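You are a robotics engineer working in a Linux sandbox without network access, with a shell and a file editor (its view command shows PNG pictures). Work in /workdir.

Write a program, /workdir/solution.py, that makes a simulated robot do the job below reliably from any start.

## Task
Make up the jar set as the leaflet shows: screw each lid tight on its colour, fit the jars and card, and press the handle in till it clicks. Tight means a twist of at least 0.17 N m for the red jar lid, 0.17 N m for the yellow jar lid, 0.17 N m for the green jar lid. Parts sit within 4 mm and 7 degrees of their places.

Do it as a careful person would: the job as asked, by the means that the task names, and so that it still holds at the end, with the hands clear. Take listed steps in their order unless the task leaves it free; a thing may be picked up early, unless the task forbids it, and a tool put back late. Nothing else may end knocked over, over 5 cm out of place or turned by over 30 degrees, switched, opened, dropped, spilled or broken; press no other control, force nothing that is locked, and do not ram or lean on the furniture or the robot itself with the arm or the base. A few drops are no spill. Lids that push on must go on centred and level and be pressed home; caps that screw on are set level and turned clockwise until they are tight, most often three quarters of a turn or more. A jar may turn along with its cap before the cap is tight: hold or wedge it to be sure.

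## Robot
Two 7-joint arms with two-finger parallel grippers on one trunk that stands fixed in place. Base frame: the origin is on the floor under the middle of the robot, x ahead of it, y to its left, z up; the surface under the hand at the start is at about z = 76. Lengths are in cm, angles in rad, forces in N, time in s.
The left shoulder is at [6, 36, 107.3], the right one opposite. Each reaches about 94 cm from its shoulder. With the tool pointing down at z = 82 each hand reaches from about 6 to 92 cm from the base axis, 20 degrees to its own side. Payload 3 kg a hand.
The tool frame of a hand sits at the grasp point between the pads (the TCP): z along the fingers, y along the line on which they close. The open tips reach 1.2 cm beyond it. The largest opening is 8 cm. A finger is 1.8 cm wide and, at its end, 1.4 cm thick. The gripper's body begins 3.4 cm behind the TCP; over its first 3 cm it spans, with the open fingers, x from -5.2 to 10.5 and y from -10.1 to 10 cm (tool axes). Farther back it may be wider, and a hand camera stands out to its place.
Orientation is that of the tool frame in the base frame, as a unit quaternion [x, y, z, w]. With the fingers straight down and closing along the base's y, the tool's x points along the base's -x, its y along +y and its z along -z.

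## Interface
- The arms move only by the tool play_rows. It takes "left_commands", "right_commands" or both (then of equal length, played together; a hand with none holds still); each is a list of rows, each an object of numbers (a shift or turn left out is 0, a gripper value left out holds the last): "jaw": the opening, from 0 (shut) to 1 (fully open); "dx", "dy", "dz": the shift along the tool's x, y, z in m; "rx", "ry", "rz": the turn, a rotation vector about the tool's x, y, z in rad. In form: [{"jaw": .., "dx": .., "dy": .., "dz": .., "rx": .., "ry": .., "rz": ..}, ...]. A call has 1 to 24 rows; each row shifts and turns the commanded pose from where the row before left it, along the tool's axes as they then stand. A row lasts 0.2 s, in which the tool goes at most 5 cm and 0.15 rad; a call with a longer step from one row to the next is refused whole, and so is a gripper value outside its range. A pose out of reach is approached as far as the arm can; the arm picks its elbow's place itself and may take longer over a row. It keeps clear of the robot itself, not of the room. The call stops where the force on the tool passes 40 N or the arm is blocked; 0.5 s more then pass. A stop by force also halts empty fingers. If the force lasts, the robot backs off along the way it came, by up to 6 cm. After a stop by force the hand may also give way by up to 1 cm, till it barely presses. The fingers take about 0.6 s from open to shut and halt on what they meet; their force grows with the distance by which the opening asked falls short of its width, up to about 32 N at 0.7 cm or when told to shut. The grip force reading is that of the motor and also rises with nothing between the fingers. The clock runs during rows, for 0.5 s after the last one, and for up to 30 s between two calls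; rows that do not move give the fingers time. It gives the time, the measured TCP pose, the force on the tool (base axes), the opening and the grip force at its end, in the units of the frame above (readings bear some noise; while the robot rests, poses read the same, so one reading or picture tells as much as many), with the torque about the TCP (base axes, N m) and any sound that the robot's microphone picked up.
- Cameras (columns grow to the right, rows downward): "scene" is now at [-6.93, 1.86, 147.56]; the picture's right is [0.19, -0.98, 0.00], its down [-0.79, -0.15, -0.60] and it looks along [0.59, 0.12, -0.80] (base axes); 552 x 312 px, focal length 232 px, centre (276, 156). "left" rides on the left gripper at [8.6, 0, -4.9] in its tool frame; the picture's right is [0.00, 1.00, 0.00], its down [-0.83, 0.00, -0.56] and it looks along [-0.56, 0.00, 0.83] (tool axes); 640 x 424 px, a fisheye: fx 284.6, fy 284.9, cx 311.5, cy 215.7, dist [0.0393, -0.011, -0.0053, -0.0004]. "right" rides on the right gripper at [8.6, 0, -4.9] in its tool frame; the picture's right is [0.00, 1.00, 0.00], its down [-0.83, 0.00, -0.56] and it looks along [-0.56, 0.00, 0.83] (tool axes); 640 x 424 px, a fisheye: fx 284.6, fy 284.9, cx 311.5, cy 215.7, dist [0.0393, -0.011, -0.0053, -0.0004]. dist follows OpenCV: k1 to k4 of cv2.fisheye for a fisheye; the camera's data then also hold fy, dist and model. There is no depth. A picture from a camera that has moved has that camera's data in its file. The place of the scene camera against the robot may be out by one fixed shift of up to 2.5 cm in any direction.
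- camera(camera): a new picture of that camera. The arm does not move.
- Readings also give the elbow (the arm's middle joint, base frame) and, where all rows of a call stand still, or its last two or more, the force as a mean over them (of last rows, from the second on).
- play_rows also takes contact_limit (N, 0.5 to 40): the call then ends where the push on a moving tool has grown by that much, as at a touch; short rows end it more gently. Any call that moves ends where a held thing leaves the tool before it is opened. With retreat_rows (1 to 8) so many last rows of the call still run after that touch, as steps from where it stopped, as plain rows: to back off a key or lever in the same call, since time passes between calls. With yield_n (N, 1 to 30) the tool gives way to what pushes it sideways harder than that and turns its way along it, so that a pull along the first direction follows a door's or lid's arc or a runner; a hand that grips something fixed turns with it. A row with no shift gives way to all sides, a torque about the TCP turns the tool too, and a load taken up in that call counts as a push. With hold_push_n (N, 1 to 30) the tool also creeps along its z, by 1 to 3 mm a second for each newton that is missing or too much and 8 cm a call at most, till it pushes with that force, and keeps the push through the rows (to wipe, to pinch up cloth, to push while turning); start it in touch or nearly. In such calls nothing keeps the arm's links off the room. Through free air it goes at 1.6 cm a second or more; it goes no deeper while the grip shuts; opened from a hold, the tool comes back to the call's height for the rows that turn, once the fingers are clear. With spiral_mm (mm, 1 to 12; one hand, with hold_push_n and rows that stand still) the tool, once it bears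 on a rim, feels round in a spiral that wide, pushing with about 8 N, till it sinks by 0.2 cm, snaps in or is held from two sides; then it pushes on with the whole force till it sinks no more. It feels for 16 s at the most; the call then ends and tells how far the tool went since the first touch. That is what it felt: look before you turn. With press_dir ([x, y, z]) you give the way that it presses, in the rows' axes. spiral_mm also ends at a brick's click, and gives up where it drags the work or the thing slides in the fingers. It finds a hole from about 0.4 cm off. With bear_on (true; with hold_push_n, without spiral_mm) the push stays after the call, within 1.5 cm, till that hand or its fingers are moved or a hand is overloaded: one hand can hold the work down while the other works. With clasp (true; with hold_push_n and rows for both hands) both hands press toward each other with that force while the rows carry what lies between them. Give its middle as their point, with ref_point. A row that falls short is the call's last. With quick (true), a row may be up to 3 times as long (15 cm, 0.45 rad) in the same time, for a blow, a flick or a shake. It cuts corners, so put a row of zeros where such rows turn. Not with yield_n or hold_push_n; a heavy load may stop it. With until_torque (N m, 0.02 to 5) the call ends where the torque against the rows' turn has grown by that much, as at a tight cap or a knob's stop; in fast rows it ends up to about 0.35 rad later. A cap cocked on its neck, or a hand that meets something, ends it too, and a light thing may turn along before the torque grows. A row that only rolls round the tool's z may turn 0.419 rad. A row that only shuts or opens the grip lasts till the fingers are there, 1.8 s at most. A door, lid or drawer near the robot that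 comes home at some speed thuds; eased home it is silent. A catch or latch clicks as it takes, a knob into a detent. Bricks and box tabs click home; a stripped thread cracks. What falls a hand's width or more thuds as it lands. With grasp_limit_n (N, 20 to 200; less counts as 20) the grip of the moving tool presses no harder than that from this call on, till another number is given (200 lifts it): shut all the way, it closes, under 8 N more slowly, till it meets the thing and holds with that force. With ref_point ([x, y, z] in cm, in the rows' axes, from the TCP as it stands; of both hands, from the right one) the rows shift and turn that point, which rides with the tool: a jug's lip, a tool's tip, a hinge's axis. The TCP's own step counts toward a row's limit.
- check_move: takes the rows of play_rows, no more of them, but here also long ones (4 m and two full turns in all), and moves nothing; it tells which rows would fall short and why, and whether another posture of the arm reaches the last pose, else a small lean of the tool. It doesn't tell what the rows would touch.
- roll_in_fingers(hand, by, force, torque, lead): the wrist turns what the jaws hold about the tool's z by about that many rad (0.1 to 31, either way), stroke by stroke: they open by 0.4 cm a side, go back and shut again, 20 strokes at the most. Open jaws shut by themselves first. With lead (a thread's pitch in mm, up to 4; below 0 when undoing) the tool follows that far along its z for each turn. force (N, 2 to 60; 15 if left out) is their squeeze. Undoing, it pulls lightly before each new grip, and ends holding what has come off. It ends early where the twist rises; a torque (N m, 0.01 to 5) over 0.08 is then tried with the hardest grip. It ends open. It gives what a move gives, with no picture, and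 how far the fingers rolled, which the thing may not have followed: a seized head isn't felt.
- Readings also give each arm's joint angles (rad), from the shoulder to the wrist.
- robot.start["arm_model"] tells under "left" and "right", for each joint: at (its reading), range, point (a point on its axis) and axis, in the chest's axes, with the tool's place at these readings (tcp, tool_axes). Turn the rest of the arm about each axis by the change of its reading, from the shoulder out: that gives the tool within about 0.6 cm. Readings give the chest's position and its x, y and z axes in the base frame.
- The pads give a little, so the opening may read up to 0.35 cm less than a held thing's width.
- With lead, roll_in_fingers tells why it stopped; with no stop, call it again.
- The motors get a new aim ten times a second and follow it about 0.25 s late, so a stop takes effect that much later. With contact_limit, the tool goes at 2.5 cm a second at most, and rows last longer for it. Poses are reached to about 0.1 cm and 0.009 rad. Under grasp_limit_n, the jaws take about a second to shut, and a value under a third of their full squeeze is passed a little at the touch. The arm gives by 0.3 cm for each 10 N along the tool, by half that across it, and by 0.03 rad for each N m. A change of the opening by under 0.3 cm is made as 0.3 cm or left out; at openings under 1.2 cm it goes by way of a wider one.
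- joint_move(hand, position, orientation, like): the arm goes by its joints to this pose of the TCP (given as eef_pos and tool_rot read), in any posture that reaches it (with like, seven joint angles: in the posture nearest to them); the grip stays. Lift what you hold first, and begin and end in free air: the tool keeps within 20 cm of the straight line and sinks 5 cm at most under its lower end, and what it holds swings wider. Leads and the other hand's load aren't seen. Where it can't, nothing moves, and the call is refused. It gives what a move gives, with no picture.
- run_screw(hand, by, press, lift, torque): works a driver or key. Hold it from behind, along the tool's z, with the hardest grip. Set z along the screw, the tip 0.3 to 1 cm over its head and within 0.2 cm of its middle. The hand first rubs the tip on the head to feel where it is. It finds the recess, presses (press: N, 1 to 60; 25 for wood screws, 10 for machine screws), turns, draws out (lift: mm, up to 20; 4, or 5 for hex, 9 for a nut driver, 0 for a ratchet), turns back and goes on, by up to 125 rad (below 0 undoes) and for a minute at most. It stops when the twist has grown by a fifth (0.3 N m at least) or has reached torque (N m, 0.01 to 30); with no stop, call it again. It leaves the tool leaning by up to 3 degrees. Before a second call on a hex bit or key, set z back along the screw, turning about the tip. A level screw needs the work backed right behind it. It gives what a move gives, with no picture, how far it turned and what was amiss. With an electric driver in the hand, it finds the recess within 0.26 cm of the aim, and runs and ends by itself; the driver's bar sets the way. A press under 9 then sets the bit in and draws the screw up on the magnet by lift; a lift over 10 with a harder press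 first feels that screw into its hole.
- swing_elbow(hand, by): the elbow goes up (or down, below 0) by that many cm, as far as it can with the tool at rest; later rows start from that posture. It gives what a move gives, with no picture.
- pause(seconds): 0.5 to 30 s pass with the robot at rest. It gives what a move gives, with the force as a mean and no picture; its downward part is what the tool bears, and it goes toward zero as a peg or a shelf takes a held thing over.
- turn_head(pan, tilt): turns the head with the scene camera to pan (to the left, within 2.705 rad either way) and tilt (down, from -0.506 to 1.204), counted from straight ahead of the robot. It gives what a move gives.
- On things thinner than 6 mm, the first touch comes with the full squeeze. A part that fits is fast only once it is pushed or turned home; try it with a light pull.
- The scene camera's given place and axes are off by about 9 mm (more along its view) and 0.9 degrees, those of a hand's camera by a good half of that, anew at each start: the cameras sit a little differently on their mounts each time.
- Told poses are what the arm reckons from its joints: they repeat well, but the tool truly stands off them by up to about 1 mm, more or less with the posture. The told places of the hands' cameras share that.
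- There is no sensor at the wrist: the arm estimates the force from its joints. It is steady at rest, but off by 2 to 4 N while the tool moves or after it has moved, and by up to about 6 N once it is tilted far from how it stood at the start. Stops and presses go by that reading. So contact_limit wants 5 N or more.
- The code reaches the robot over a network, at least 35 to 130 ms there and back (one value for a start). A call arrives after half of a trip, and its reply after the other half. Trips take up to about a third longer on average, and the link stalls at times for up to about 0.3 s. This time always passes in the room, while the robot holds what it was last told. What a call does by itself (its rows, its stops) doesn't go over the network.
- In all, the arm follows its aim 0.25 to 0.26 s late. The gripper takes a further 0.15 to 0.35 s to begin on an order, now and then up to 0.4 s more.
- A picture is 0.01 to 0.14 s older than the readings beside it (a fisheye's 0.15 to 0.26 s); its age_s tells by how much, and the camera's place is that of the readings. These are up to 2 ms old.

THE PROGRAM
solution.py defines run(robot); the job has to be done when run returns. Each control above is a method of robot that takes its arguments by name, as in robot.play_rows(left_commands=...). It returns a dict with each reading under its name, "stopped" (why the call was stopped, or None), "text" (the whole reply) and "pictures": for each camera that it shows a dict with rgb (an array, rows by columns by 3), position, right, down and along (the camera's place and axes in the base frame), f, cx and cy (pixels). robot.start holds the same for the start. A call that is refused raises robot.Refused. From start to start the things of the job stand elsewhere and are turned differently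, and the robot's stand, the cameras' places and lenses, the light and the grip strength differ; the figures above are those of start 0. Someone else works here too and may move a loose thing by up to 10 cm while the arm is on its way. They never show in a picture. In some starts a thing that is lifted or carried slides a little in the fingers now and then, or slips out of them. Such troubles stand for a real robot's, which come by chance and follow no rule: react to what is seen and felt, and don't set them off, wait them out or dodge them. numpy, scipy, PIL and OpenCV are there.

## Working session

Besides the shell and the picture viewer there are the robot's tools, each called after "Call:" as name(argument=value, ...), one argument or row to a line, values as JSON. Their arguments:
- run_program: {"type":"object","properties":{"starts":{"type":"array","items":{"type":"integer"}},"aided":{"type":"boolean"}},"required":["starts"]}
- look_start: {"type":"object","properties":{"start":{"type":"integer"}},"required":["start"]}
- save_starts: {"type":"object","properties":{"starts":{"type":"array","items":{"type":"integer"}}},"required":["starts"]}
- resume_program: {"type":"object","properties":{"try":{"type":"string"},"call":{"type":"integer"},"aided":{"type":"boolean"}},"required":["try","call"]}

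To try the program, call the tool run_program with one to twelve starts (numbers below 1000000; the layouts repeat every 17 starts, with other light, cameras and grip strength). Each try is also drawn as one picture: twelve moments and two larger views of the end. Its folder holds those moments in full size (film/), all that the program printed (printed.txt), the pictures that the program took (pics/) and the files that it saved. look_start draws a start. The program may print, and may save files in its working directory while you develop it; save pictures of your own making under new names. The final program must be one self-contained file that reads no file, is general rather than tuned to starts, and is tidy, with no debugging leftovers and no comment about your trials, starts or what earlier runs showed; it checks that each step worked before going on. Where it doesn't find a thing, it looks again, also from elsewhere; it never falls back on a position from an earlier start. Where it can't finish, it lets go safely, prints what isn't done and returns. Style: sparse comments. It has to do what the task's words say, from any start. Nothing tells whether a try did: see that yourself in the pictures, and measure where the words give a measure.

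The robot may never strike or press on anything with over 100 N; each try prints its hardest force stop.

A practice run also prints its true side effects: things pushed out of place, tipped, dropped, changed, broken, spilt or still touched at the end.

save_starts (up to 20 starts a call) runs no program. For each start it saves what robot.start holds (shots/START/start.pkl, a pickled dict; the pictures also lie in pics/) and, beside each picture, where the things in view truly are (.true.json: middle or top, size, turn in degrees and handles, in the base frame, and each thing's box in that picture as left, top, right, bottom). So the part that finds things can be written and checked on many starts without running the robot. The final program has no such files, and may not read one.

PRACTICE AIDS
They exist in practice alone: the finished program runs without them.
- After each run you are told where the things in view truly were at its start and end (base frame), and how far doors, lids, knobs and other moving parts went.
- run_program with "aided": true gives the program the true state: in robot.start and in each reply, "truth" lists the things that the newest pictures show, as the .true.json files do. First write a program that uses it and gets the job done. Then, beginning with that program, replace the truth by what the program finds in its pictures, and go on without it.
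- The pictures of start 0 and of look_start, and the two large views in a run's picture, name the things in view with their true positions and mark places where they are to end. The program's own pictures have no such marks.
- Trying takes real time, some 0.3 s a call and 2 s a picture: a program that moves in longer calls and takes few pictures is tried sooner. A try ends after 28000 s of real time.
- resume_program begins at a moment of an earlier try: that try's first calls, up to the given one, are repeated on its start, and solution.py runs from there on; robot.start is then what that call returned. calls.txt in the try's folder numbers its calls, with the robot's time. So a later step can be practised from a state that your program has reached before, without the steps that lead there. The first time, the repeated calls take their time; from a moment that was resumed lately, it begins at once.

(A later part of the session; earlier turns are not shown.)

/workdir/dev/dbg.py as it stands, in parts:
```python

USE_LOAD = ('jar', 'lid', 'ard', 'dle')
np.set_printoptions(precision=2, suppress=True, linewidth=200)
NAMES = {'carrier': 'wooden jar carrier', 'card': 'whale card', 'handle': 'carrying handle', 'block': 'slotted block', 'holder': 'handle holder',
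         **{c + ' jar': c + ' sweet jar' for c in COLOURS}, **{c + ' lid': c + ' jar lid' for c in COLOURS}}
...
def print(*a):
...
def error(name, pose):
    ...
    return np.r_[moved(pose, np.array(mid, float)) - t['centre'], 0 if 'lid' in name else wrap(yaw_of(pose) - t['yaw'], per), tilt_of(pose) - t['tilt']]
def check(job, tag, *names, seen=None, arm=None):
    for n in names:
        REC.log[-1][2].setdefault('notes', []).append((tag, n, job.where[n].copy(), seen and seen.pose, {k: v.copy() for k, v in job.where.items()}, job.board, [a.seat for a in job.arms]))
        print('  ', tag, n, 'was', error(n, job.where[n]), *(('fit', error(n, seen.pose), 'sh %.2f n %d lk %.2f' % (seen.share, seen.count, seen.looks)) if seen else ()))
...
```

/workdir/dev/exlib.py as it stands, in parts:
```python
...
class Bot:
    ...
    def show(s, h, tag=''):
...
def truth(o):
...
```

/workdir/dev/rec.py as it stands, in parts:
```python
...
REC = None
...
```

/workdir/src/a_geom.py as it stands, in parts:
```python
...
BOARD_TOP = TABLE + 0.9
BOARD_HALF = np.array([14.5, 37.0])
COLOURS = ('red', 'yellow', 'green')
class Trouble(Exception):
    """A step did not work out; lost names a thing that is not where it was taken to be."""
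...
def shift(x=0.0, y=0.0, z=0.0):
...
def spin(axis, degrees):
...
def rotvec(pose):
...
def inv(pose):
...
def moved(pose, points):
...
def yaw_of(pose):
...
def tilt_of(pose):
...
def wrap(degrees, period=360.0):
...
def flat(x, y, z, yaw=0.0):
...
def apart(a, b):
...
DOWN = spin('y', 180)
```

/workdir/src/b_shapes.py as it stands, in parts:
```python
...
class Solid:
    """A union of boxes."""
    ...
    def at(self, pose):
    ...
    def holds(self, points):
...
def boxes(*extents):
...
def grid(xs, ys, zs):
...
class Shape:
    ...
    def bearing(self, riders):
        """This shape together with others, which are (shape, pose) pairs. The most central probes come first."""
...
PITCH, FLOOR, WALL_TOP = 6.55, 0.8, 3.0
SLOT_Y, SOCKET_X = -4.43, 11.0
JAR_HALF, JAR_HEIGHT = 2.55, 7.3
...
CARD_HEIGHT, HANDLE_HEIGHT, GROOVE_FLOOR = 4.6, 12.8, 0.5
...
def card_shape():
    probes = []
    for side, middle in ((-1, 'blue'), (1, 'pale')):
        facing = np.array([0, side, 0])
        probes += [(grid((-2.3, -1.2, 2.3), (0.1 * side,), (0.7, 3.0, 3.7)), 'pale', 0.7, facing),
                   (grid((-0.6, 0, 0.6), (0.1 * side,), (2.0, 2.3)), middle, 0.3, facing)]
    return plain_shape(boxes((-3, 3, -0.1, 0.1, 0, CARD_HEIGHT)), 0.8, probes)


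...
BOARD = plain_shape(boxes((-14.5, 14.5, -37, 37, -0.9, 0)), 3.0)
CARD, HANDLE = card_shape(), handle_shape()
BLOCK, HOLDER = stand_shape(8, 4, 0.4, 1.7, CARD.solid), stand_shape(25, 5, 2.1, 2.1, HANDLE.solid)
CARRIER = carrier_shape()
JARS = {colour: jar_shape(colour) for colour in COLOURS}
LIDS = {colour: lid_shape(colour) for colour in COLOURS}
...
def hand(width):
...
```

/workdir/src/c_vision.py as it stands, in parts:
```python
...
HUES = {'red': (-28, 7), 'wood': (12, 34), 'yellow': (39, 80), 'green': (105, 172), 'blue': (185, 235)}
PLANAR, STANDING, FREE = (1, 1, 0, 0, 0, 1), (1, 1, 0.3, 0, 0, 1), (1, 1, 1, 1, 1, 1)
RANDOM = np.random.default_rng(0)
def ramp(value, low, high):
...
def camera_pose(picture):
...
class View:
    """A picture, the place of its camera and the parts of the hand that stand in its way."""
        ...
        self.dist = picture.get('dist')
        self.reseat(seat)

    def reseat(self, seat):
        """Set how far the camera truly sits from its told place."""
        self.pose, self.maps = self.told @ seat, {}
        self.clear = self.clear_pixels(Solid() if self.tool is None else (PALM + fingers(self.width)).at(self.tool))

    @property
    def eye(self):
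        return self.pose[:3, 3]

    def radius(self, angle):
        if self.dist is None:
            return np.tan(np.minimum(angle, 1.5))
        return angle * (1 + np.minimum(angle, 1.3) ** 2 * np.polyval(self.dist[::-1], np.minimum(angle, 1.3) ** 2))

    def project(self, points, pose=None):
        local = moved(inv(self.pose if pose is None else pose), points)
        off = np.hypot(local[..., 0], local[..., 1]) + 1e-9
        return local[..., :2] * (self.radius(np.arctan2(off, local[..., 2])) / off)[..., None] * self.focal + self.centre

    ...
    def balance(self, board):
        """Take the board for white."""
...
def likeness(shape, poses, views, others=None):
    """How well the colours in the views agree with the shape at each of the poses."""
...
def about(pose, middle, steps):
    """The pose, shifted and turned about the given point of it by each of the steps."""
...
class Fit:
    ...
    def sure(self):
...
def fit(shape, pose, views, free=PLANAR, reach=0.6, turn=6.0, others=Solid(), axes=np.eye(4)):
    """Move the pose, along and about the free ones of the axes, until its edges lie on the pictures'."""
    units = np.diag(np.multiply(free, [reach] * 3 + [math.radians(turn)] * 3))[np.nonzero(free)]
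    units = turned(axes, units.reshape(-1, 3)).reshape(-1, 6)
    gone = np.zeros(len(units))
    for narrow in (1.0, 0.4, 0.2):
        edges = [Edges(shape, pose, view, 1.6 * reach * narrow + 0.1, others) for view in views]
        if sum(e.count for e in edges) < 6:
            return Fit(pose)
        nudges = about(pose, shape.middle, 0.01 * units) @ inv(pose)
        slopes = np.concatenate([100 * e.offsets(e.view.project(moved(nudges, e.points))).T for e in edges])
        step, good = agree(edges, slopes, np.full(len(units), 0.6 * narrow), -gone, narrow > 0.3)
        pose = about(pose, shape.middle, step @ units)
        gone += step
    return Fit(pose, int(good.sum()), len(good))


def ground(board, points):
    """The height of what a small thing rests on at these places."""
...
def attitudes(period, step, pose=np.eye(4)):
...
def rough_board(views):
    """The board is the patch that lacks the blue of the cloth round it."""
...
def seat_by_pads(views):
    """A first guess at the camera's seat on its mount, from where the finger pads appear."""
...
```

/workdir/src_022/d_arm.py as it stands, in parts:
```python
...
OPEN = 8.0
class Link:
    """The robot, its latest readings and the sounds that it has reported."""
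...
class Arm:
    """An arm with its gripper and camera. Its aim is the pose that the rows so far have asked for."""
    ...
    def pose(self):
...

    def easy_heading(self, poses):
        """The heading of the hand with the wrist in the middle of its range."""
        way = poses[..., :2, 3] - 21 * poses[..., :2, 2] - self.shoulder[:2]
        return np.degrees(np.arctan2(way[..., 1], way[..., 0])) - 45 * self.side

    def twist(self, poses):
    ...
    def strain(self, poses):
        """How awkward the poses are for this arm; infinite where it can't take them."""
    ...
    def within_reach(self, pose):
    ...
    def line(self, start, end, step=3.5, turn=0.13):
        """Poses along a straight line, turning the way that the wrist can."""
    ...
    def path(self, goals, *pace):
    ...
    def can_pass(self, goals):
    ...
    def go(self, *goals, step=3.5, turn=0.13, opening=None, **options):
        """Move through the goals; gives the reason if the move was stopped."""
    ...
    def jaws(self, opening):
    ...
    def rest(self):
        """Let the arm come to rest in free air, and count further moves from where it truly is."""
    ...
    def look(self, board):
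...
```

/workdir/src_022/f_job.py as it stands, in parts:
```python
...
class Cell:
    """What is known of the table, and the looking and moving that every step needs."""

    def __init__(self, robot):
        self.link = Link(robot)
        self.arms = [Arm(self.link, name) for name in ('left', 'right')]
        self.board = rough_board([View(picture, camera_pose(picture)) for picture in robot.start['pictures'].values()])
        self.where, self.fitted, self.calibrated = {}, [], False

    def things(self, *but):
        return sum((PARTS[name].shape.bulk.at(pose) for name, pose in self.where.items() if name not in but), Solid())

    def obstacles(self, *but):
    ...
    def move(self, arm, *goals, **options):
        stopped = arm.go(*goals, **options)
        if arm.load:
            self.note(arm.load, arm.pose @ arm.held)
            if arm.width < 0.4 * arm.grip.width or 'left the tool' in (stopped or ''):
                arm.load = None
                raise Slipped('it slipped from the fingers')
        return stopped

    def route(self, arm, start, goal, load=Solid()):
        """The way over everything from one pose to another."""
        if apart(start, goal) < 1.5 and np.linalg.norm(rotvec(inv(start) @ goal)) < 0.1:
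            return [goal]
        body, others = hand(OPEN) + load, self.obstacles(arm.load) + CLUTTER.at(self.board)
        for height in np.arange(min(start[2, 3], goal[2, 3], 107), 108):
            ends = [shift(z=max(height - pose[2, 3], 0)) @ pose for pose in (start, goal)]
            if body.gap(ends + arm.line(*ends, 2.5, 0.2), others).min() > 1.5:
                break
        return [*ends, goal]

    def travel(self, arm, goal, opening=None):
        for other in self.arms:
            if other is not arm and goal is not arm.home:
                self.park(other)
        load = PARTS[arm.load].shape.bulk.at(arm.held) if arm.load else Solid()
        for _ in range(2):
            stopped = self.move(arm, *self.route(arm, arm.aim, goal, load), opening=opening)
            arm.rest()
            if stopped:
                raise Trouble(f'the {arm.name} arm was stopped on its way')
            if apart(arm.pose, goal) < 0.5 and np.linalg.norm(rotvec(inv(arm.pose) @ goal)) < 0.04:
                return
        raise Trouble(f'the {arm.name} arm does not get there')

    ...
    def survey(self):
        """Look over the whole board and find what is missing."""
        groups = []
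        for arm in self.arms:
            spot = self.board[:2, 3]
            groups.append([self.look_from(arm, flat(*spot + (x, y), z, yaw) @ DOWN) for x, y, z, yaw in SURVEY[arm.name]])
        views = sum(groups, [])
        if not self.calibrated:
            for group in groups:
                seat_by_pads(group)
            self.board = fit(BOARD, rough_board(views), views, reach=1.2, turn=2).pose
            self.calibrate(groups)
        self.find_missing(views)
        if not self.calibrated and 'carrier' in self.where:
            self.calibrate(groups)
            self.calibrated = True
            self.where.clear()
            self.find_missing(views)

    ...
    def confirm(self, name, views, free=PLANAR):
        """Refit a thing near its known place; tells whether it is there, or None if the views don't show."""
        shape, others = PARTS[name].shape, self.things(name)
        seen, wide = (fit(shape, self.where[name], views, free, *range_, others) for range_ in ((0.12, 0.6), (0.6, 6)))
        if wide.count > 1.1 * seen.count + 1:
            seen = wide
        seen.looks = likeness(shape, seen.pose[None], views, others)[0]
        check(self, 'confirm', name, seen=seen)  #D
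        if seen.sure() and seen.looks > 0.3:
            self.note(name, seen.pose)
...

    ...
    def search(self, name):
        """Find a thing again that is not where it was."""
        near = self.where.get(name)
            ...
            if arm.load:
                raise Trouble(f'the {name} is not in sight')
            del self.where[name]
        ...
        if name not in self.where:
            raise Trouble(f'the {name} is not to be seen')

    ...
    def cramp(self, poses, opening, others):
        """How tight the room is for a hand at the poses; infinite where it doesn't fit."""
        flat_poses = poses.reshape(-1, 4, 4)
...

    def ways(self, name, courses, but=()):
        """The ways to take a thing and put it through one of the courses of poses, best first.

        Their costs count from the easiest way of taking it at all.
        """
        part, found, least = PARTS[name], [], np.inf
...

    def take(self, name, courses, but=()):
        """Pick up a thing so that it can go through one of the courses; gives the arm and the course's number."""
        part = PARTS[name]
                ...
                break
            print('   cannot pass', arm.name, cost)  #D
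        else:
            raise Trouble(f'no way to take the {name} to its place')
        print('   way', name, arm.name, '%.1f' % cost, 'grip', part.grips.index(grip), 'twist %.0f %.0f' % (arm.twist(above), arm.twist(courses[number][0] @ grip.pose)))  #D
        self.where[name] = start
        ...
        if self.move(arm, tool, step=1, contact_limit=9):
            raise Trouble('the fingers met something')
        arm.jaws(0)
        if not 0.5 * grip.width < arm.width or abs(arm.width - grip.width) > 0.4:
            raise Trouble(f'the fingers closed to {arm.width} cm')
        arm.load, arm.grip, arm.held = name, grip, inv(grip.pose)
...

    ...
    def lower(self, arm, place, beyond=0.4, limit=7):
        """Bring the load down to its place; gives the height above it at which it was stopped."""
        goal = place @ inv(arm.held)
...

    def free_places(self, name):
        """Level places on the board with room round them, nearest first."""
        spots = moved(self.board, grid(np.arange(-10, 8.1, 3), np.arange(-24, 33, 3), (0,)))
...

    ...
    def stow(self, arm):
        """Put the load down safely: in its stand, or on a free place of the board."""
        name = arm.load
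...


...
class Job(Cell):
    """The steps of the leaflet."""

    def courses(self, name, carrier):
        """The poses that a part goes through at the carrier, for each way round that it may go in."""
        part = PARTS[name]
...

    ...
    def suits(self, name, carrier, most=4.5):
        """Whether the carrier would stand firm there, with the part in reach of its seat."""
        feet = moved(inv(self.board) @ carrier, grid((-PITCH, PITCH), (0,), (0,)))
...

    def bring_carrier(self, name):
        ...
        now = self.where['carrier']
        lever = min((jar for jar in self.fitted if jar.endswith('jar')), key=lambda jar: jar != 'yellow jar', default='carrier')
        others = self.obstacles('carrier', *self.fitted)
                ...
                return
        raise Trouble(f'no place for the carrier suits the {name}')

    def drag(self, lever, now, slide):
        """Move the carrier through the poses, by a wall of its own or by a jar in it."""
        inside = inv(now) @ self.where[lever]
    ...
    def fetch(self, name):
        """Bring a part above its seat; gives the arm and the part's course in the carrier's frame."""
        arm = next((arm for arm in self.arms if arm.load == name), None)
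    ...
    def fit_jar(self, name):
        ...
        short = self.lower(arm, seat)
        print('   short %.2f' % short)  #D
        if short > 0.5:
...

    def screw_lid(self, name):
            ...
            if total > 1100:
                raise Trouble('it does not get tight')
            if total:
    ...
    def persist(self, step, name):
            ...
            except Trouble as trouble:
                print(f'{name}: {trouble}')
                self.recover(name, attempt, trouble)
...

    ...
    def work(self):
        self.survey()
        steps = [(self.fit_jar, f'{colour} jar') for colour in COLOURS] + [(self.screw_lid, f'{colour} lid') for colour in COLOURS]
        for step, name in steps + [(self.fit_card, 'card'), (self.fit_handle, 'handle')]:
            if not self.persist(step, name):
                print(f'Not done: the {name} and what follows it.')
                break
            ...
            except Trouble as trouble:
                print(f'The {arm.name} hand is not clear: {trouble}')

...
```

```bash
cd /workdir && python - <<'E'
def sub(f,a,b):
    s=open(f).read(); assert s.count(a)==1,(f,a,s.count(a)); open(f,'w').write(s.replace(a,b))
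sub('src/b_shapes.py','(2.0, 2.3)), middle','(2.1, 2.5)), middle')
sub('src/d_arm.py','''    def easy_heading(''','''    @property
    def torque(self):
        """The twist against a clockwise turn, in N m."""
        return self.link.reading[f'{self.name}_ft_torque'][2]

    def easy_heading(''')
E
cat > src/e_parts.py <<'E'


# ---------------------------------------------------------------- parts

class Grip:
    """A way to hold a part: the tool's pose in the part's frame, and the opening before and while holding.

    free tells along and about which of the tool's axes the hand's camera can see the part shift.
    """

    def __init__(self, point, width, opening, heading=0, lean=0, cost=0.0, free=(0.3, 0, 1, 0, 0.5, 0)):
        self.pose = flat(*point, heading) @ DOWN @ spin('y', lean)
        self.width, self.opening, self.free = width, opening, free
        self.cost = cost + abs(lean) / 10


class Part:
    """A thing on the table: how it may rest, the turns that leave it the same, its grips and its seat in the carrier."""

    def __init__(self, shape, attitudes, turns=attitudes(1, 1), grips=(), seat=None, standoff=7.0):
        self.shape, self.attitudes, self.turns = shape, attitudes, turns
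        self.grips, self.seat, self.standoff = grips, seat, standoff


LYING = shift(z=JAR_HALF) @ spin('x', 90) @ shift(z=-JAR_HEIGHT / 2)
JAR_GRIPS = [Grip((0, 0, 5), 5.05, 7.4, lean=lean) for lean in (0, -15, 15, -30, 30, -45, 45, 55)]
NECK_GRIPS = [Grip((0, 0, 7.15), 4.3, 6.4, heading, lean, 4, (0.3, 0, 1, 0, 0.5, 1))
              for heading in range(0, 90, 15) for lean in (0, -15)]
CARD_GRIPS = [Grip((x, 0, 4.7), 0.2, 2.4, heading, lean, abs(x) / 2, None)
              for x in (0, -1.6, 1.6) for heading in (0, 180) for lean in (0, -12, 12, 24)]
HANDLE_GRIPS = [Grip((0, 0, 12.2), 1.75, 4.6, lean=lean, free=(0, 0, 1, 0, 0.5, 0)) for lean in (0, -10, 12)]
WALL_GRIPS = [Grip((x, 0, 2.4), 1.05, 3.5, heading) for x in (-PITCH / 2, PITCH / 2) for heading in (-90, 90)]
LID_ON, LID_TIGHT, THREAD = 6.6, 6.05, 0.4

PARTS = {
    'carrier': Part(CARRIER, attitudes(360, 10), grips=WALL_GRIPS),
    'holder': Part(HOLDER, attitudes(180, 10)),
    'block': Part(BLOCK, attitudes(180, 15)),
    'card': Part(CARD, None, grips=CARD_GRIPS, seat=shift(0, SLOT_Y, FLOOR), standoff=6),
    'handle': Part(HANDLE, None, attitudes(360, 180), HANDLE_GRIPS, shift(z=FLOOR), 6),
}
for index, colour in enumerate(COLOURS):
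    pocket = shift((index - 1) * PITCH, 0, FLOOR)
    PARTS[f'{colour} jar'] = Part(JARS[colour], np.concatenate([attitudes(90, 10), attitudes(360, 15, LYING)]),
                                  attitudes(360, 90), JAR_GRIPS + NECK_GRIPS, pocket)
    PARTS[f'{colour} lid'] = Part(LIDS[colour], attitudes(1, 1), attitudes(360, 15), [Grip((0, 0, 1.6), 4.95, 7.2)],
                                  pocket @ shift(z=LID_TIGHT), 8)
WOODEN = ('carrier', 'holder', 'block')
STANDS = {'card': 'block', 'handle': 'holder'}

# In the board's frame: what it rests on, the gifts and the leaflet behind it, and the space that loose things may fill.
FLOORS = BOARD.bulk + boxes((-30, 40, -60, 70, -5, -0.9))
BACKDROP = boxes((16.2, 37, 19, 41, -1, 12.8)) + boxes((0, 8, -31, 22, 0, 30)).at(shift(16.3, 0, -0.9) @ spin('y', 24))
CLUTTER = boxes((-25, 17, -50, 60, 0, JAR_HEIGHT))
E
cat > src/f_cell.py <<'E'


# ---------------------------------------------------------------- the work cell

SURVEY = {'left': ((-4, 12, 102, 75), (-6, 20, 104, 0), (-4, 32, 101, -85), (-3, 24, 97, -160)),
          'right': ((-4, -4, 102, -60), (-6, -10, 104, 0), (-4, -20, 101, 90), (-3, -10, 97, 165))}
HOPS = [shift(*hop) for hop in ((0, 0), (0, 0.15), (0, -0.15), (0.17, 0), (-0.17, 0),
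                                (0.18, 0.18), (-0.18, -0.18), (0.18, -0.18), (-0.18, 0.18))]


class Cell:
    """What is known of the table, and the looking and moving that every step needs.

    where holds the pose of each thing that has been found; riders, in the carrier's frame, those that are fitted.
    """

    def __init__(self, robot):
        self.link = Link(robot)
        self.arms = [Arm(self.link, name) for name in ('left', 'right')]
        self.board = rough_board([View(picture, camera_pose(picture)) for picture in robot.start['pictures'].values()])
        self.where, self.riders, self.calibrated = {}, {}, False

    def things(self, *but):
        but = (*but, *self.riders) if 'carrier' in but else but
        return sum((PARTS[name].shape.bulk.at(pose) for name, pose in self.where.items() if name not in but), Solid())

    def obstacles(self, *but):
        return self.things(*but) + BACKDROP.at(self.board)

    def shape(self, name):
        if name == 'carrier' and self.riders:
            return CARRIER.bearing([(PARTS[rider].shape, inside) for rider, inside in self.riders.items()])
        return PARTS[name].shape

    def note(self, name, pose):
        self.where[name] = pose
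        if name in self.riders:
            self.riders[name] = inv(self.where['carrier']) @ pose
        elif name == 'carrier':
            self.where.update({rider: pose @ inside for rider, inside in self.riders.items()})

    def seat(self, name):
        return self.where['carrier'] @ PARTS[name].seat

    def seated(self, name, pose, rise=0.3):
        off = inv(self.seat(name)) @ pose
        return np.abs(off[:2, 3]).max() < 0.35 and -0.3 < off[2, 3] < rise and tilt_of(off) < 7

    # ------------------------------------------------------------ moving

    def move(self, arm, *goals, **options):
        stopped = arm.go(*goals, **options)
        if arm.load:
            self.note(arm.load, arm.pose @ arm.held)
            if arm.width < 0.4 * arm.grip.width or 'left the tool' in (stopped or ''):
                lost, arm.load = arm.load, None
                raise Trouble('it slipped from the fingers', lost)
        return stopped

    def route(self, arm, start, goal, load):
        """The way over everything from one pose to another."""
        if apart(start, goal) < 1.5 and np.linalg.norm(rotvec(inv(start) @ goal)) < 0.1:
            return [goal]
        body, others = hand(OPEN) + load, self.obstacles(arm.load) + CLUTTER.at(self.board)
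        for height in np.arange(min(start[2, 3], goal[2, 3], 107), 108):
            ends = [shift(z=max(height - pose[2, 3], 0)) @ pose for pose in (start, goal)]
            if body.gap(ends + arm.line(*ends, 2.5, 0.2), others).min() > 1.5:
                break
        return [*ends, goal]

    def travel(self, arm, goal, opening=None):
        for other in self.arms:
            if other is not arm and goal is not arm.home:
                self.park(other)
        load = PARTS[arm.load].shape.bulk.at(arm.held) if arm.load else Solid()
        for _ in range(2):
            stopped = self.move(arm, *self.route(arm, arm.aim, goal, load), opening=opening)
            arm.rest()
            if stopped:
                raise Trouble(f'the {arm.name} arm was stopped on its way')
            if apart(arm.pose, goal) < 0.5 and np.linalg.norm(rotvec(inv(arm.pose) @ goal)) < 0.04:
                return
        raise Trouble(f'the {arm.name} arm does not get there')

    def park(self, arm):
        if apart(arm.pose, arm.home) > 2:
            self.travel(arm, arm.home)

    # ------------------------------------------------------------ looking

    def look_from(self, arm, pose):
        self.travel(arm, arm.within_reach(pose))
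        return arm.look(self.board)

    def look_round(self, arm, point, headings, height):
        """Pictures of a point from the given headings, past the load if there is one."""
        poses = [arm.within_reach(flat(*point[:2], height, heading) @ shift(-4, 9 if arm.load else 0) @ DOWN)
                 for heading in headings]
        poses.sort(key=lambda pose: abs(arm.twist(pose) - arm.twist(arm.aim)))
        return [self.look_from(arm, pose) for pose in poses]

    def survey(self):
        """Look over the whole board and find what is missing."""
        groups = [[self.look_from(arm, flat(*self.board[:2, 3] + (x, y), z, yaw) @ DOWN) for x, y, z, yaw in SURVEY[arm.name]]
                  for arm in self.arms]
        views = sum(groups, [])
        if not self.calibrated:
            for group in groups:
                seat_by_pads(group)
            self.board = fit(BOARD, rough_board(views), views, reach=1.2, turn=2).pose
            self.calibrate(groups)
            self.calibrated = all([self.find(name, views) for name in ('carrier', 'holder')])
            self.calibrate(groups)
            self.where.clear()
        for name in PARTS:
            if name not in self.where:
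                self.find(name, views)
        check(self, 'found', *self.where)  #D

    def calibrate(self, groups):
        views = sum(groups, [])
        level = [(PARTS[name].shape, pose) for name, pose in self.where.items() if tilt_of(pose) < 1]
        for arm, seat in zip(self.arms, calibrate(groups, [(BOARD, self.board), *level])):
            arm.seat = seat
        self.board = fit(BOARD, self.board, views, reach=0.4, turn=1).pose
        for view in views:
            view.balance(self.board)

    def find(self, name, views, near=None):
        """Look for a thing anywhere in the views, or near a pose."""
        part, stand = PARTS[name], STANDS.get(name)
        if stand:
            if not (self.find(stand, views, near) if near is not None else stand in self.where):
                return False
            poses = self.where[stand] @ shift(z=GROOVE_FLOOR) @ attitudes(360, 180)
            return self.confirm(name, views, start=poses[likeness(part.shape, poses, views).argmax()])
        spots = moved(self.board, grid(np.arange(-22, 16), np.arange(-44, 55), (0,)))
        spots[:, 2] = ground(self.board, spots)
        if near is not None:
            spots = spots[np.linalg.norm(spots[:, :2] - near[:2, 3], axis=1) < 16]
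        if name in WOODEN:
            wood = self.things(name, *(other for other in PARTS if other not in WOODEN))
            spots = spots[~Solid(wood.frames, wood.halves + (1, 1, 5)).holds(spots)]
        seen = find(self.shape(name), views, spots, part.attitudes, self.things(name))
        if seen:
            self.note(name, seen.pose)
        return bool(seen)

    def confirm(self, name, views, free=PLANAR, start=None):
        """Refit a thing near its known place; tells whether it is there, or None if the views don't show."""
        shape, others = self.shape(name), self.things(name)
        start = self.where[name] if start is None else start
        seen, wide = (fit(shape, start, views, free, *scope, others) for scope in ((0.12, 0.6), (0.6, 6)))
        if wide.count > 1.1 * seen.count + 1 and (name not in self.riders or self.seated(name, wide.pose)):
            seen = wide
        seen.looks = likeness(shape, seen.pose[None], views, others)[0]
        check(self, 'confirm', name, seen=seen, start=start)  #D
        if seen.sure() and seen.looks > 0.3:
            self.note(name, seen.pose)
            return True
        return None if seen.visible < 12 else False

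    def search(self, name):
        """Find a thing again that is not where it was."""
        near = self.where.get(name)
        if near is not None:
            arm = min(self.arms, key=lambda arm: (not arm.load, np.linalg.norm(near[:3, 3] - arm.shoulder)))
            height = 106 if 'handle' in (name, arm.load) else 99
            views = self.look_round(arm, near[:3, 3], arm.easy_heading(near) + np.array([-110, 0, 110]), height)
            if self.find(name, views, near) or self.find_fitted(name, views):
                check(self, 'refound', name)  #D
                return
            if arm.load:
                raise Trouble(f'the {name} is not in sight')
            del self.where[name]
        self.survey()
        if name not in self.where:
            raise Trouble(f'the {name} is not to be seen')

    def find_fitted(self, name, views):
        """Look for a part in its seat, or not quite down in it."""
        if PARTS[name].seat is None or 'carrier' not in self.where:
            return False
        return any(self.confirm(name, views, LEANING, shift(z=rise) @ self.seat(name)) for rise in (0, 0.6))

    def check_load(self, arm, view):
        """See how the load sits in the fingers; it may have slid down or tipped in them."""
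        if arm.grip.free is None:
            return
        shape, before = PARTS[arm.load].shape, view.tool @ arm.held
        starts = np.array([shift(z=-drop) @ before for drop in np.arange(0, 3.8, 0.25)])
        fits = [fit(shape, start, [view], arm.grip.free, 0.5, 4, axes=view.tool)
                for start in (before, starts[likeness(shape, starts, [view]).argmax()])]
        seen = fits[fits[1].count > 1.1 * fits[0].count + 1]
        check(self, 'load', arm.load, seen=seen, start=before)  #D
        if seen.sure():
            ways = moved(seen.pose, shape.edges[:, 0]) - moved(before, shape.edges[:, 0])
            drop = ways.mean(0) * (0, 0, 1)
            if np.abs(ways - drop).max() > 0.2:
                arm.held = inv(view.tool) @ seen.pose
            elif abs(drop[2]) > 0.15:
                arm.held = inv(view.tool) @ shift(*drop) @ before
            self.note(arm.load, arm.pose @ arm.held)

    # ------------------------------------------------------------ taking and putting

    def cramp(self, poses, opening, others):
        """How tight the room is for a hand at the poses; infinite where it doesn't fit."""
        body, each = hand(opening), poses.reshape(-1, 4, 4)
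        gap = body.gap(each, others)
        fits = (gap > 0.15) & (body.gap(each, FLOORS.at(self.board)) > 0.15) & (tilt_of(each @ DOWN) < 62)
        return np.where(fits, 5 * ramp(-gap, -2, 0) ** 2, np.inf).reshape(poses.shape[:-2])

    def ways(self, name, courses, but=()):
        """The ways to take a thing and put it through one of the courses of poses, best first.

        Their costs count from the easiest way of taking it at all.
        """
        part, found, least = PARTS[name], [], np.inf
        starts = self.where[name] @ part.turns
        around, ahead = self.obstacles(name), self.obstacles(name, *but)
        for grip in part.grips:
            takes = (starts @ grip.pose)[:, None] @ np.array([np.eye(4), shift(z=-part.standoff)])
            puts = courses @ grip.pose
            rooms = self.cramp(takes, grip.opening, around).max(1), self.cramp(puts, grip.width + 0.8, ahead).max(1)
            for arm in self.arms:
                taking = rooms[0] + arm.strain(takes).max(1) + grip.cost
                least = min(least, taking.min())
                cost = taking[:, None] + rooms[1] + arm.strain(puts).max(1) + (apart(arm.pose, arm.home) < 2) * 0.3
                cost += np.abs(arm.twist(takes[:, :1]) - arm.twist(puts[:, 0])) / 200
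                found += [(cost[i, j], arm, grip, starts[i], j) for i, j in np.argwhere(np.isfinite(cost))]
        return sorted(((cost - least, *way) for cost, *way in found), key=lambda way: way[0])

    def take(self, name, courses, but=()):
        """Pick up a thing so that it can go through one of the courses; gives the arm and the course's number."""
        part = PARTS[name]
        for cost, arm, grip, start, number in self.ways(name, courses, but)[:6]:
            above = start @ grip.pose @ shift(z=-part.standoff)
            self.park(next(other for other in self.arms if other is not arm))
            if arm.can_pass([above, start @ grip.pose, above, *courses[number] @ grip.pose]):
                break
            print('   cannot pass', arm.name, cost)  #D
        else:
            raise Trouble(f'no way to take the {name} to its place')
        print('   way', name, arm.name, '%.1f' % cost, 'grip', part.grips.index(grip), 'twist %.0f %.0f' % (arm.twist(above), arm.twist(courses[number][0] @ grip.pose)))  #D
        self.where[name], views = start, []
        if name in STANDS:
            side = min(yaw_of(start) + np.array([-90, 90]), key=lambda heading: abs(wrap(heading - arm.easy_heading(start))))
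            views = self.look_round(arm, moved(flat(*start[:3, 3], side), (-5, 0, 0)), [side], above[2, 3] + 4)
        self.grasp(arm, name, grip, inv(grip.pose), views)
        return arm, number

    def grasp(self, arm, name, grip, held, views=()):
        """Come down on a thing, checking that it is still there, and shut the fingers on it."""
        back = shift(z=-PARTS[name].standoff)
        self.travel(arm, self.where[name] @ inv(held) @ back, grip.opening)
        if not self.confirm(name, [*views, arm.look(self.board)]):
            raise Trouble(f'the {name} is not where it was seen', name)
        tool = self.where[name] @ inv(held)
        self.move(arm, tool @ back, tool @ shift(z=-4), step=2)
        if self.move(arm, tool, step=1, contact_limit=9):
            raise Trouble('the fingers met something', name)
        self.shut(arm, name, grip.width)
        arm.load, arm.grip = name, grip
        arm.held = shift(*(inv(arm.pose) @ tool)[:3, 3] * (1, 0, 1)) @ held

    def shut(self, arm, name, width):
        arm.jaws(0)
        if not 0.5 * width < arm.width or abs(arm.width - width) > 0.4:
            raise Trouble(f'the fingers closed to {arm.width} cm', name)

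    def release(self, arm, gap, rise):
        arm.load = None
        arm.jaws(arm.width + gap)
        self.move(arm, arm.aim @ shift(z=-rise), step=1.5)
        arm.rest()

    def lower(self, arm, place, beyond=0.5, limit=7):
        """Bring the load down to its place; gives the height above it at which it was stopped."""
        self.move(arm, place @ shift(z=-beyond) @ inv(arm.held), step=0.3, contact_limit=limit)
        return (inv(place) @ arm.pose @ arm.held)[2, 3]

    def feel_in(self, arm, place, lift, slack, hops=HOPS):
        """Lower the load into an opening, trying a little to the side each time it lands on the rim."""
        for hop in hops:
            self.move(arm, place @ hop @ shift(z=lift) @ inv(arm.held), step=1)
            arm.rest()
            short = self.lower(arm, place @ hop)
            print('   short %.2f' % short, hop[:2, 3], self.link.heard)  #D
            if short > slack and arm.grip.free:
                self.check_load(arm, arm.look(self.board))
                short = (inv(place) @ self.where[arm.load])[2, 3]
            if short < slack:
                return True
            self.move(arm, shift(*max(lift - short, 0.5) * place[:3, 2]) @ arm.aim, step=1)
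        return False

    def free_places(self, name):
        """Level places on the board with room round them, nearest first."""
        spots = moved(self.board, grid(np.arange(-10, 8.1, 3), np.arange(-24, 33, 3), (0,)))
        places = np.array([shift(*spot) for spot in spots])
        room = PARTS[name].shape.bulk.gap(places, self.obstacles(name))
        return places[np.argsort(apart(places, self.where[name]) + 10 * np.maximum(5 - room, 0))[:8]]

    def set_down(self, arm, place):
        name = arm.load
        self.travel(arm, shift(z=2.5) @ place @ inv(arm.held))
        self.check_load(arm, arm.look(self.board))
        if not self.feel_in(arm, place, 2.5, 0.8):
            self.lower(arm, place)
        self.release(arm, 1.2, 5)
        self.where[name] = place

    def stow(self, arm):
        """Put the load down safely: in its stand, or on a free place of the board."""
        name, stand = arm.load, STANDS.get(arm.load)
        places = (self.where[stand] @ shift(z=GROOVE_FLOOR))[None] if stand else self.free_places(name)
        places = (places[:, None] @ attitudes(360, 180 if stand else 30)).reshape(-1, 4, 4)
        tools = places @ inv(arm.held)
        cost = arm.strain(tools) + self.cramp(tools, arm.grip.width + 1.2, self.obstacles(name)) + apart(tools, arm.pose) / 10
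        self.set_down(arm, places[cost.argmin()])
E
rm src/f_job.py; cat > src/g_job.py <<'E'


# ---------------------------------------------------------------- the job

PRESS, FIRM_TWIST = 0.7, 0.5


class Job(Cell):
    """The steps of the leaflet."""

    def courses(self, name, carrier):
        """The poses that a part goes through at the carrier, for each way round that it may go in."""
        part = PARTS[name]
        if name == 'card':
            steps = [shift(z=0.7) @ spin('x', 10) @ shift(z=z) for z in (1.5, -0.7, 8)]
            return carrier @ part.seat @ np.array([steps])
        if name.endswith('lid'):
            steps = [shift(z=2.2) @ spin('z', 45), *(spin('z', angle) for angle in (45, 22, 0, -22, -45))]
            return carrier @ part.seat @ attitudes(360, 180)[:, None] @ np.array(steps)
        return carrier @ part.seat @ part.turns[:, None] @ np.array([shift(z=3.2), np.eye(4)])

    def spared(self, name):
        """Lids and card go in closer to the set than its rough outline allows."""
        return ['carrier'] if name == 'card' or name.endswith('lid') else []

    def suits(self, name, carrier, most):
        """Whether the carrier would stand firm there, with the part in reach of its seat."""
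        feet = moved(inv(self.board) @ carrier, grid((-PITCH, PITCH), (0,), (0,)))
        if tilt_of(carrier) > 3 or (np.abs(feet[:, :2]) > BOARD_HALF - 2).any():
            return False
        before = self.where['carrier']
        self.note('carrier', carrier)
        ways = self.ways(name, self.courses(name, carrier), self.spared(name))
        self.note('carrier', before)
        return bool(ways) and ways[0][0] < most

    def slides(self):
        """The free ways along which the carrier can be slid to a place on the board, shortest first."""
        now, others = self.where['carrier'], self.obstacles('carrier')
        level = flat(*now[:2, 3], BOARD_TOP, yaw_of(now))
        steps = grid(np.arange(-18, 19, 3), np.arange(-36, 37, 4), np.radians(np.arange(-150, 151, 25)))
        for step in steps[np.argsort(np.linalg.norm(steps * (1, 1, 12), axis=1))]:
            slide = about(level, np.zeros(3), np.linspace(0, 1, 13)[:, None] * np.insert(step, 2, (0, 0, 0)))
            corners = moved(inv(self.board) @ slide[-1], grid((-10, 10), (-5, 5), (0,)))
            if (np.abs(corners[:, :2]) < BOARD_HALF).all():
                room = CARRIER.bulk.gap(slide, others)
                if room[-1] > 2 and room.min() > min(room[0], 1) - 0.01:
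                    yield slide[::3]

    def bring_carrier(self, name):
        """Slide the carrier to the nearest place that suits the part, if it doesn't stand at one."""
        for most in (4.5, 9):
            if self.suits(name, self.where['carrier'], most):
                return
            for slide in self.slides():
                if self.suits(name, slide[-1], most - 1.5) and self.drag(slide):
                    return
        raise Trouble(f'no place for the carrier suits the {name}')

    def drag(self, slide):
        """Move the carrier through the poses, by a wall of its own or by a jar in it."""
        now, others = self.where['carrier'], self.obstacles('carrier')
        jars = [jar for jar in ('yellow jar', 'red jar') if jar in self.riders]
        grips = [Grip(moved(self.riders[jars[0]], (0, 0, 5)), 5.05, 7.0, heading) for heading in (0, 180)] if jars else WALL_GRIPS
        options = [((arm.strain(tools) + self.cramp(tools, grip.opening, others)).max(), arm, grip)
                   for grip in grips for tools in [np.array([now, *slide]) @ grip.pose] for arm in self.arms]
        cost, arm, grip = min(options, key=lambda option: option[0])
        if cost > 6:
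            return False
        print('   drag', jars, arm.name, slide[-1][:2, 3] - now[:2, 3], yaw_of(slide[-1]) - yaw_of(now))  #D
        self.grasp(arm, 'carrier', grip, inv(grip.pose))
        self.move(arm, *(shift(z=0 if jars else 0.6) @ slide @ inv(arm.held)), step=1, turn=0.06)
        if not jars:
            self.lower(arm, slide[-1])
        self.release(arm, 1.6, 7)
        self.note('carrier', slide[-1])
        self.inspect(arm, arm.pose)
        return True

    def inspect(self, arm, tool):
        """Look at the set from beside the tool's pose, where hand and load hide little of it."""
        carrier = self.where['carrier']
        turn = spin('z', wrap(yaw_of(carrier) - yaw_of(tool @ DOWN), 180))
        lifted = shift(*tool[:2, 3], max(tool[2, 3] + 7, 94)) @ turn @ shift(*-tool[:3, 3]) @ tool
        poses = np.array([arm.within_reach(shift(*aside * carrier[:3, 1]) @ lifted) for aside in (-9, 9)])
        cost = np.minimum(arm.strain(poses), 9) + self.cramp(poses, OPEN, self.obstacles(arm.load))
        cost += apart(poses, arm.pose) / 9 - np.abs((inv(carrier) @ poses)[:, 1, 3])
        view = self.look_from(arm, poses[cost.argmin()])
        if self.confirm('carrier', [view]):
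            for rider in self.riders:
                self.confirm(rider, [view])
        else:
            self.search('carrier')
        return view

    def fetch(self, name):
        """Bring a part above its seat; gives the arm and the part's course in the carrier's frame."""
        arm = next((arm for arm in self.arms if arm.load == name), None)
        if arm:
            tools = self.courses(name, self.where['carrier']) @ inv(arm.held)
            others = self.obstacles(name, *self.spared(name))
            cost = (arm.strain(tools) + self.cramp(tools, arm.grip.width + 0.8, others)).max(1)
            number = cost.argmin()
            if cost[number] > 12:
                self.stow(arm)
                arm = None
        if not arm:
            if name.endswith('jar') and tilt_of(self.where[name]) > 45:
                self.stand_up(name)
            self.bring_carrier(name)
            arm, number = self.take(name, self.courses(name, self.where['carrier']), self.spared(name))
        course = self.courses(name, np.eye(4))[number]
        self.check_load(arm, self.inspect(arm, self.where['carrier'] @ course[0] @ inv(arm.held)))
        self.travel(arm, self.where['carrier'] @ course[0] @ inv(arm.held))
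        view = arm.look(self.board)
        self.check_load(arm, view)
        if self.confirm('carrier', [view]) is False:
            raise Trouble('the carrier is not where it was seen')
        return arm, course

    def stand_up(self, name):
        places = (self.free_places(name)[:, None] @ attitudes(360, 30)).reshape(-1, 1, 4, 4)
        arm, number = self.take(name, places)
        self.set_down(arm, places[number, 0])

    def in_seat(self, name, rise=0.3):
        return all(arm.load != name for arm in self.arms) and self.seated(name, self.where[name], rise)

    def verify(self, arm, name, pose):
        """Make sure that a part which was let go at this pose sits in its seat."""
        self.where[name] = pose
        if not self.confirm(name, [self.inspect(arm, shift(z=-5) @ arm.pose)], LEANING if name == 'card' else STANDING):
            self.search(name)
        if not self.in_seat(name):
            raise Trouble('it does not sit in its place')

    def fit_jar(self, name):
        if self.in_seat(name):
            return
        arm, course = self.fetch(name)
        seat = self.where['carrier'] @ course[1]
        if not self.feel_in(arm, seat, 3.2, 0.5, HOPS[:5]):
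            raise Trouble('it does not go into its pocket')
        self.release(arm, 1.6, 5)
        self.verify(arm, name, seat)

    def screw_lid(self, name):
        jar = name.replace('lid', 'jar')
        if self.in_seat(name, 0.8):
            arm, number = self.take(name, self.courses(name, self.where['carrier']), self.spared(name))
            heading = yaw_of(self.courses(name, self.where['carrier'])[number, 0])
        else:
            arm, course = self.fetch(name)
            heading = yaw_of(self.where['carrier'] @ course[0])
            if not self.feel_in(arm, flat(*moved(self.where[jar], (0, 0, LID_ON)), heading), 1.2, 0.35):
                raise Trouble('it does not sit down on the neck')
        arm.load, neck = None, self.where[jar][2, 3]
        axis = (arm.pose @ arm.held)[:2, 3]
        for total in range(0, 1080, 90):
            self.where[name] = flat(*axis, neck + max(LID_ON - THREAD * total / 360, LID_TIGHT), heading)
            if total or abs(wrap(yaw_of(arm.pose @ arm.held) - heading)) > 10:
                arm.jaws(6)
                arm.rest()
                self.move(arm, self.where[name] @ arm.grip.pose)
                self.shut(arm, name, arm.grip.width)
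            if self.stroke(arm, name, shift(*axis)):
                self.release(arm, 1.1, 6)
                return self.verify(arm, name, flat(*axis, neck + LID_TIGHT))
        raise Trouble('it does not get tight', name)

    def stroke(self, arm, name, axis):
        """Turn a gripped lid by up to a quarter; tells whether it is tight.

        The press holds the carrier still, so that the twist can rise well clear of the reading's noise.
        """
        start, firm = arm.aim, 0

        def tool(angle, press):
            return axis @ flat(0, 0, -press - THREAD * angle / 360, -angle) @ inv(axis) @ start
        angle = 0
        self.move(arm, tool(0, PRESS), step=0.25)
        while angle < 88 + 6 * firm and firm < 2:
            angle += 4 if firm else 15 if arm.torque < 0.2 else 8
            if self.move(arm, tool(angle, PRESS), turn=0.09):
                raise Trouble('the hand met something', name)
            firm = firm + 1 if arm.torque > FIRM_TWIST - 0.1 * firm else 0
            screwlog(self, arm, name, angle)  #D
        if firm > 1: overturn(self, arm, name, tool, angle)  #D
        self.move(arm, tool(angle - 2 * (firm > 1), 0), step=0.25)
        return firm > 1

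    def fit_card(self, name):
        if self.in_seat(name):
            return
        arm, course = self.fetch(name)
        seat = self.where['carrier'] @ course[1]
        if not self.feel_in(arm, seat, 2.2, 0.85, HOPS[:1]):
            # The camera has the card edge-on, so the slot's rim has to tell how far it has slid.
            rim = seat @ shift(0, -0.4, 1.25)
            self.move(arm, rim @ shift(z=1.2) @ inv(arm.held), step=1)
            slid = self.lower(arm, rim)
            print('   slid %.2f' % slid)  #D
            arm.held = arm.held @ shift(z=-np.clip(slid, -0.2, 1.2))
            self.move(arm, rim @ shift(z=1) @ inv(arm.held), step=1)
            if not self.feel_in(arm, seat, 2.2, 0.85):
                raise Trouble('it does not go into its slot')
        self.release(arm, 0.6, 7)
        self.verify(arm, name, self.seat(name))

    def fit_handle(self, name):
        self.link.heard = ''
        if self.in_seat(name, 1.0):
            arm, _ = self.take(name, self.where[name][None, None])
        else:
            arm, course = self.fetch(name)
            if not self.feel_in(arm, self.where['carrier'] @ course[1], 3.2, 0.9):
                raise Trouble('it does not go into its sockets')
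        seat = self.where[name] @ shift(z=self.seat(name)[2, 3] - self.where[name][2, 3])
        for force in (15, 25, 36):
            short = self.lower(arm, seat, 2.0, force)
            print('   pressed', force, '%.2f' % short, self.link.heard)  #D
            if 'snap' in self.link.heard:
                break
        self.release(arm, 2, 4)
        self.verify(arm, name, seat)

    def persist(self, step, name):
        for attempt in range(8):
            try:
                for needed in ('carrier', name):
                    if needed not in self.where:
                        self.search(needed)
                step(name)
                self.riders[name] = inv(self.where['carrier']) @ self.where[name]
                return True
            except Trouble as trouble:
                print(f'{name}: {trouble}')
                self.recover(name, attempt, trouble.lost)
        return False

    def recover(self, name, attempt, lost):
        try:
            for arm in self.arms:
                if arm.load == 'carrier':
                    arm.load, lost = None, 'carrier'
                if not arm.load and arm.pose[2, 3] < 93:
                    arm.rest()
                    self.release(arm, max(1, 3 - arm.width), 5)
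                elif arm.load and attempt % (4 if name in STANDS else 2) == 1 + 2 * (name in STANDS):
                    self.stow(arm)
            if lost:
                self.search(lost)
        except Trouble as trouble:
            print(f'{name}: {trouble}')

    def work(self):
        self.survey()
        steps = [(self.fit_jar, f'{colour} jar') for colour in COLOURS]
        steps += [(self.screw_lid, f'{colour} lid') for colour in COLOURS]
        for step, name in steps + [(self.fit_card, 'card'), (self.fit_handle, 'handle')]:
            if not self.persist(step, name):
                print(f'Not done: the {name} and what follows it.')
                break
        for arm in self.arms:
            try:
                if arm.load:
                    self.stow(arm)
                self.park(arm)
            except Trouble as trouble:
                print(f'The {arm.name} hand is not clear: {trouble}')


def run(robot):
    Job(robot).work()
E
python - <<'E'
def sub(f,a,b):
    s=open(f).read(); assert s.count(a)==1,(f,a,s.count(a)); open(f,'w').write(s.replace(a,b))
sub('/workdir/src/c_vision.py',"PLANAR, STANDING, FREE = (1, 1, 0, 0, 0, 1), (1, 1, 0.3, 0, 0, 1), (1, 1, 1, 1, 1, 1)","PLANAR, STANDING = (1, 1, 0, 0, 0, 1), (1, 1, 0.3, 0, 0, 1)\nLEANING, FREE = (1, 1, 0.5, 1, 1, 0.5), (1, 1, 1, 1, 1, 1)")
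f='/workdir/dev/dbg.py'
sub(f,"USE_LOAD = ('jar', 'lid', 'ard', 'dle')\n","OVERTURN = True\n")
s=open(f).read(); s=s[:s.index('def check(')]+'''def check(job, tag, *names, seen=None, start=None):
    for n in names:
        was = job.where[n] if start is None else start
        REC.log[-1][2].setdefault('notes', []).append((tag, n, was.copy(), seen and seen.pose, {k: v.copy() for k, v in job.where.items()}, job.board, [a.seat for a in job.arms], dict(job.riders)))
        print('  ', tag, n, 'was', error(n, was), *(('fit', error(n, seen.pose), 'sh %.2f n %d lk %.2f' % (seen.share, seen.count, seen.looks)) if seen else ()))
def screwlog(job, arm, name, angle):
    r = job.link.reading
    print('   screw %.0f z %.2f F %.0f T %.2f' % (angle, arm.pose[2, 3], r[arm.name + '_contact_force'][2], arm.torque), job.link.heard)
def overturn(job, arm, name, tool, angle):
    if not OVERTURN: return
    for a in (0, 6, 12, 18):
        job.move(arm, tool(angle + a, PRESS), turn=0.09); screwlog(job, arm, name, angle + a); arm.look(job.board)
        t = [REC.truth.get(NAMES[n], {}) for n in (name, name.replace('lid', 'jar'), 'carrier')]; print('   over', [x.get('yaw') for x in t], t[0].get('centre'))
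    job.move(arm, tool(angle + 18, 0), step=0.25); arm.jaws(6)
'''
open(f,'w').write(s)
E
./build.sh
```

```text
1509 solution.py
```

```bash
cd /workdir && cat > dev/resurvey.py <<'E'
"""resurvey.py run-globs : the survey again on recorded pictures"""
import sys,glob,time; sys.path.insert(0,'/workdir/dev')
from show import *
for f in ('f_cell','g_job'): exec(compile(open(f'/workdir/src/{f}.py').read(), f, 'exec'))
NOTES=[]
def check(job,tag,*names,seen=None,start=None):
    if seen: NOTES.append('%s %.2f/%d/%.2f'%(names[0],seen.share,seen.count,seen.looks))
def job_for(run):
    log=load(run)
    class R: start=dict(log[0][2],pictures={c:pic(p) for c,p in log[0][2]['pictures'].items()})
    j=Job(R); shots={'left':[],'right':[]}; last=log[0][2]
    for n,kw,o in log:
        if 'left_eef_pos' in o: last=o
        if n=='camera' and kw['camera']!='scene': shots[kw['camera']].append((o['pictures'][kw['camera']],last))
    def look_from(arm,pose):
        p,r=shots[arm.name].pop(0); t=tool(r,arm.name)
        return View(pic(p),t@arm.mount,arm.seat,t,r[arm.name+'_grip_width']).balance(j.board)
    j.look_from=look_from
    T={}
    for _,_,o in log[:32]:
        for t in o.get('truth') or []: T[t['name']]=t
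    return j,T
if __name__=='__main__':
  for g in sys.argv[1:]:
    for run in sorted(glob.glob('/workdir/runs/'+g+'*')):
        t0=time.time(); j,T=job_for(run); NOTES.clear()
        try: j.survey()
        except IndexError: print(run,'too few'); continue
        E={n:error(n,p,T) for n,p in j.where.items() if NAMES[n] in T}
        print(run.split('/')[-1],'%.0fs'%(time.time()-t0),'missing',[n for n in PARTS if n not in j.where],'worst %.2f'%max(np.abs(e[:3]).max() for e in E.values()),NOTES,'card yaw %.0f'%yaw_of(j.where.get('card',np.eye(4))),flush=True)
E
python dev/resurvey.py 015 > tmp/o1 & python dev/resurvey.py 016 02 > tmp/o2; wait; cat tmp/o1 tmp/o2
```

```text
015_start1 17s missing [] worst 0.26 ['card 0.60/70/0.88', 'handle 0.81/289/0.97'] card yaw -90
015_start14 16s missing [] worst 0.17 ['card 0.61/72/0.88', 'handle 0.74/232/0.97'] card yaw -90
015_start5 19s missing [] worst 0.21 ['card 0.62/71/0.91', 'handle 0.76/255/0.98'] card yaw -89
016_start0 18s missing [] worst 0.28 ['card 0.60/71/0.88', 'handle 0.66/229/0.91'] card yaw -90
016_start10 15s missing [] worst 0.15 ['card 0.61/72/0.84', 'handle 0.67/225/0.97'] card yaw -90
016_start11 18s missing [] worst 0.19 ['card 0.73/85/0.87', 'handle 0.83/299/0.97'] card yaw -90
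016_start12 10s missing [] worst 0.15 ['card 0.62/73/0.88', 'handle 0.73/271/0.96'] card yaw -89
016_start13 9s missing [] worst 0.13 ['card 0.69/81/0.89', 'handle 0.77/230/0.98'] card yaw -90
016_start2 10s missing [] worst 0.19 ['card 0.61/73/0.88', 'handle 0.58/207/0.92'] card yaw -90
016_start3 10s missing [] worst 0.20 ['card 0.56/66/0.91', 'handle 0.68/229/0.94'] card yaw -90
016_start4 11s missing [] worst 0.34 ['card 0.63/73/0.91', 'handle 0.67/249/0.96'] card yaw -89
016_start6 11s missing [] worst 0.52 ['card 0.68/79/0.88', 'handle 0.62/209/0.94'] card yaw -90
016_start7 11s missing [] worst 0.15 ['card 0.70/81/0.90', 'handle 0.75/265/0.97'] card yaw -90
016_start8 10s missing [] worst 0.17 ['card 0.52/61/0.89', 'handle 0.73/295/0.95'] card yaw -90
016_start9 11s missing [] worst 0.21 ['card 0.51/59/0.86', 'handle 0.72/248/0.94'] card yaw -90
020_start12 10s missing [] worst 0.28 ['card 0.63/76/0.84', 'handle 0.74/263/0.97'] card yaw -90
021_start7 11s missing [] worst 0.21 ['card 0.60/70/0.82', 'handle 0.84/362/0.91'] card yaw -90
022_start0 12s missing [] worst 0.24 ['card 0.55/65/0.85', 'handle 0.74/292/0.91'] card yaw -90
022_start1 11s missing [] worst 0.20 ['card 0.53/62/0.87', 'handle 0.85/331/0.96'] card yaw -91
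022_start14 10s missing [] worst 0.14 ['card 0.61/73/0.88', 'handle 0.84/249/0.98'] card yaw -90
022_start5 11s missing [] worst 0.20 ['card 0.63/72/0.90', 'handle 0.87/309/0.98'] card yaw -90
```

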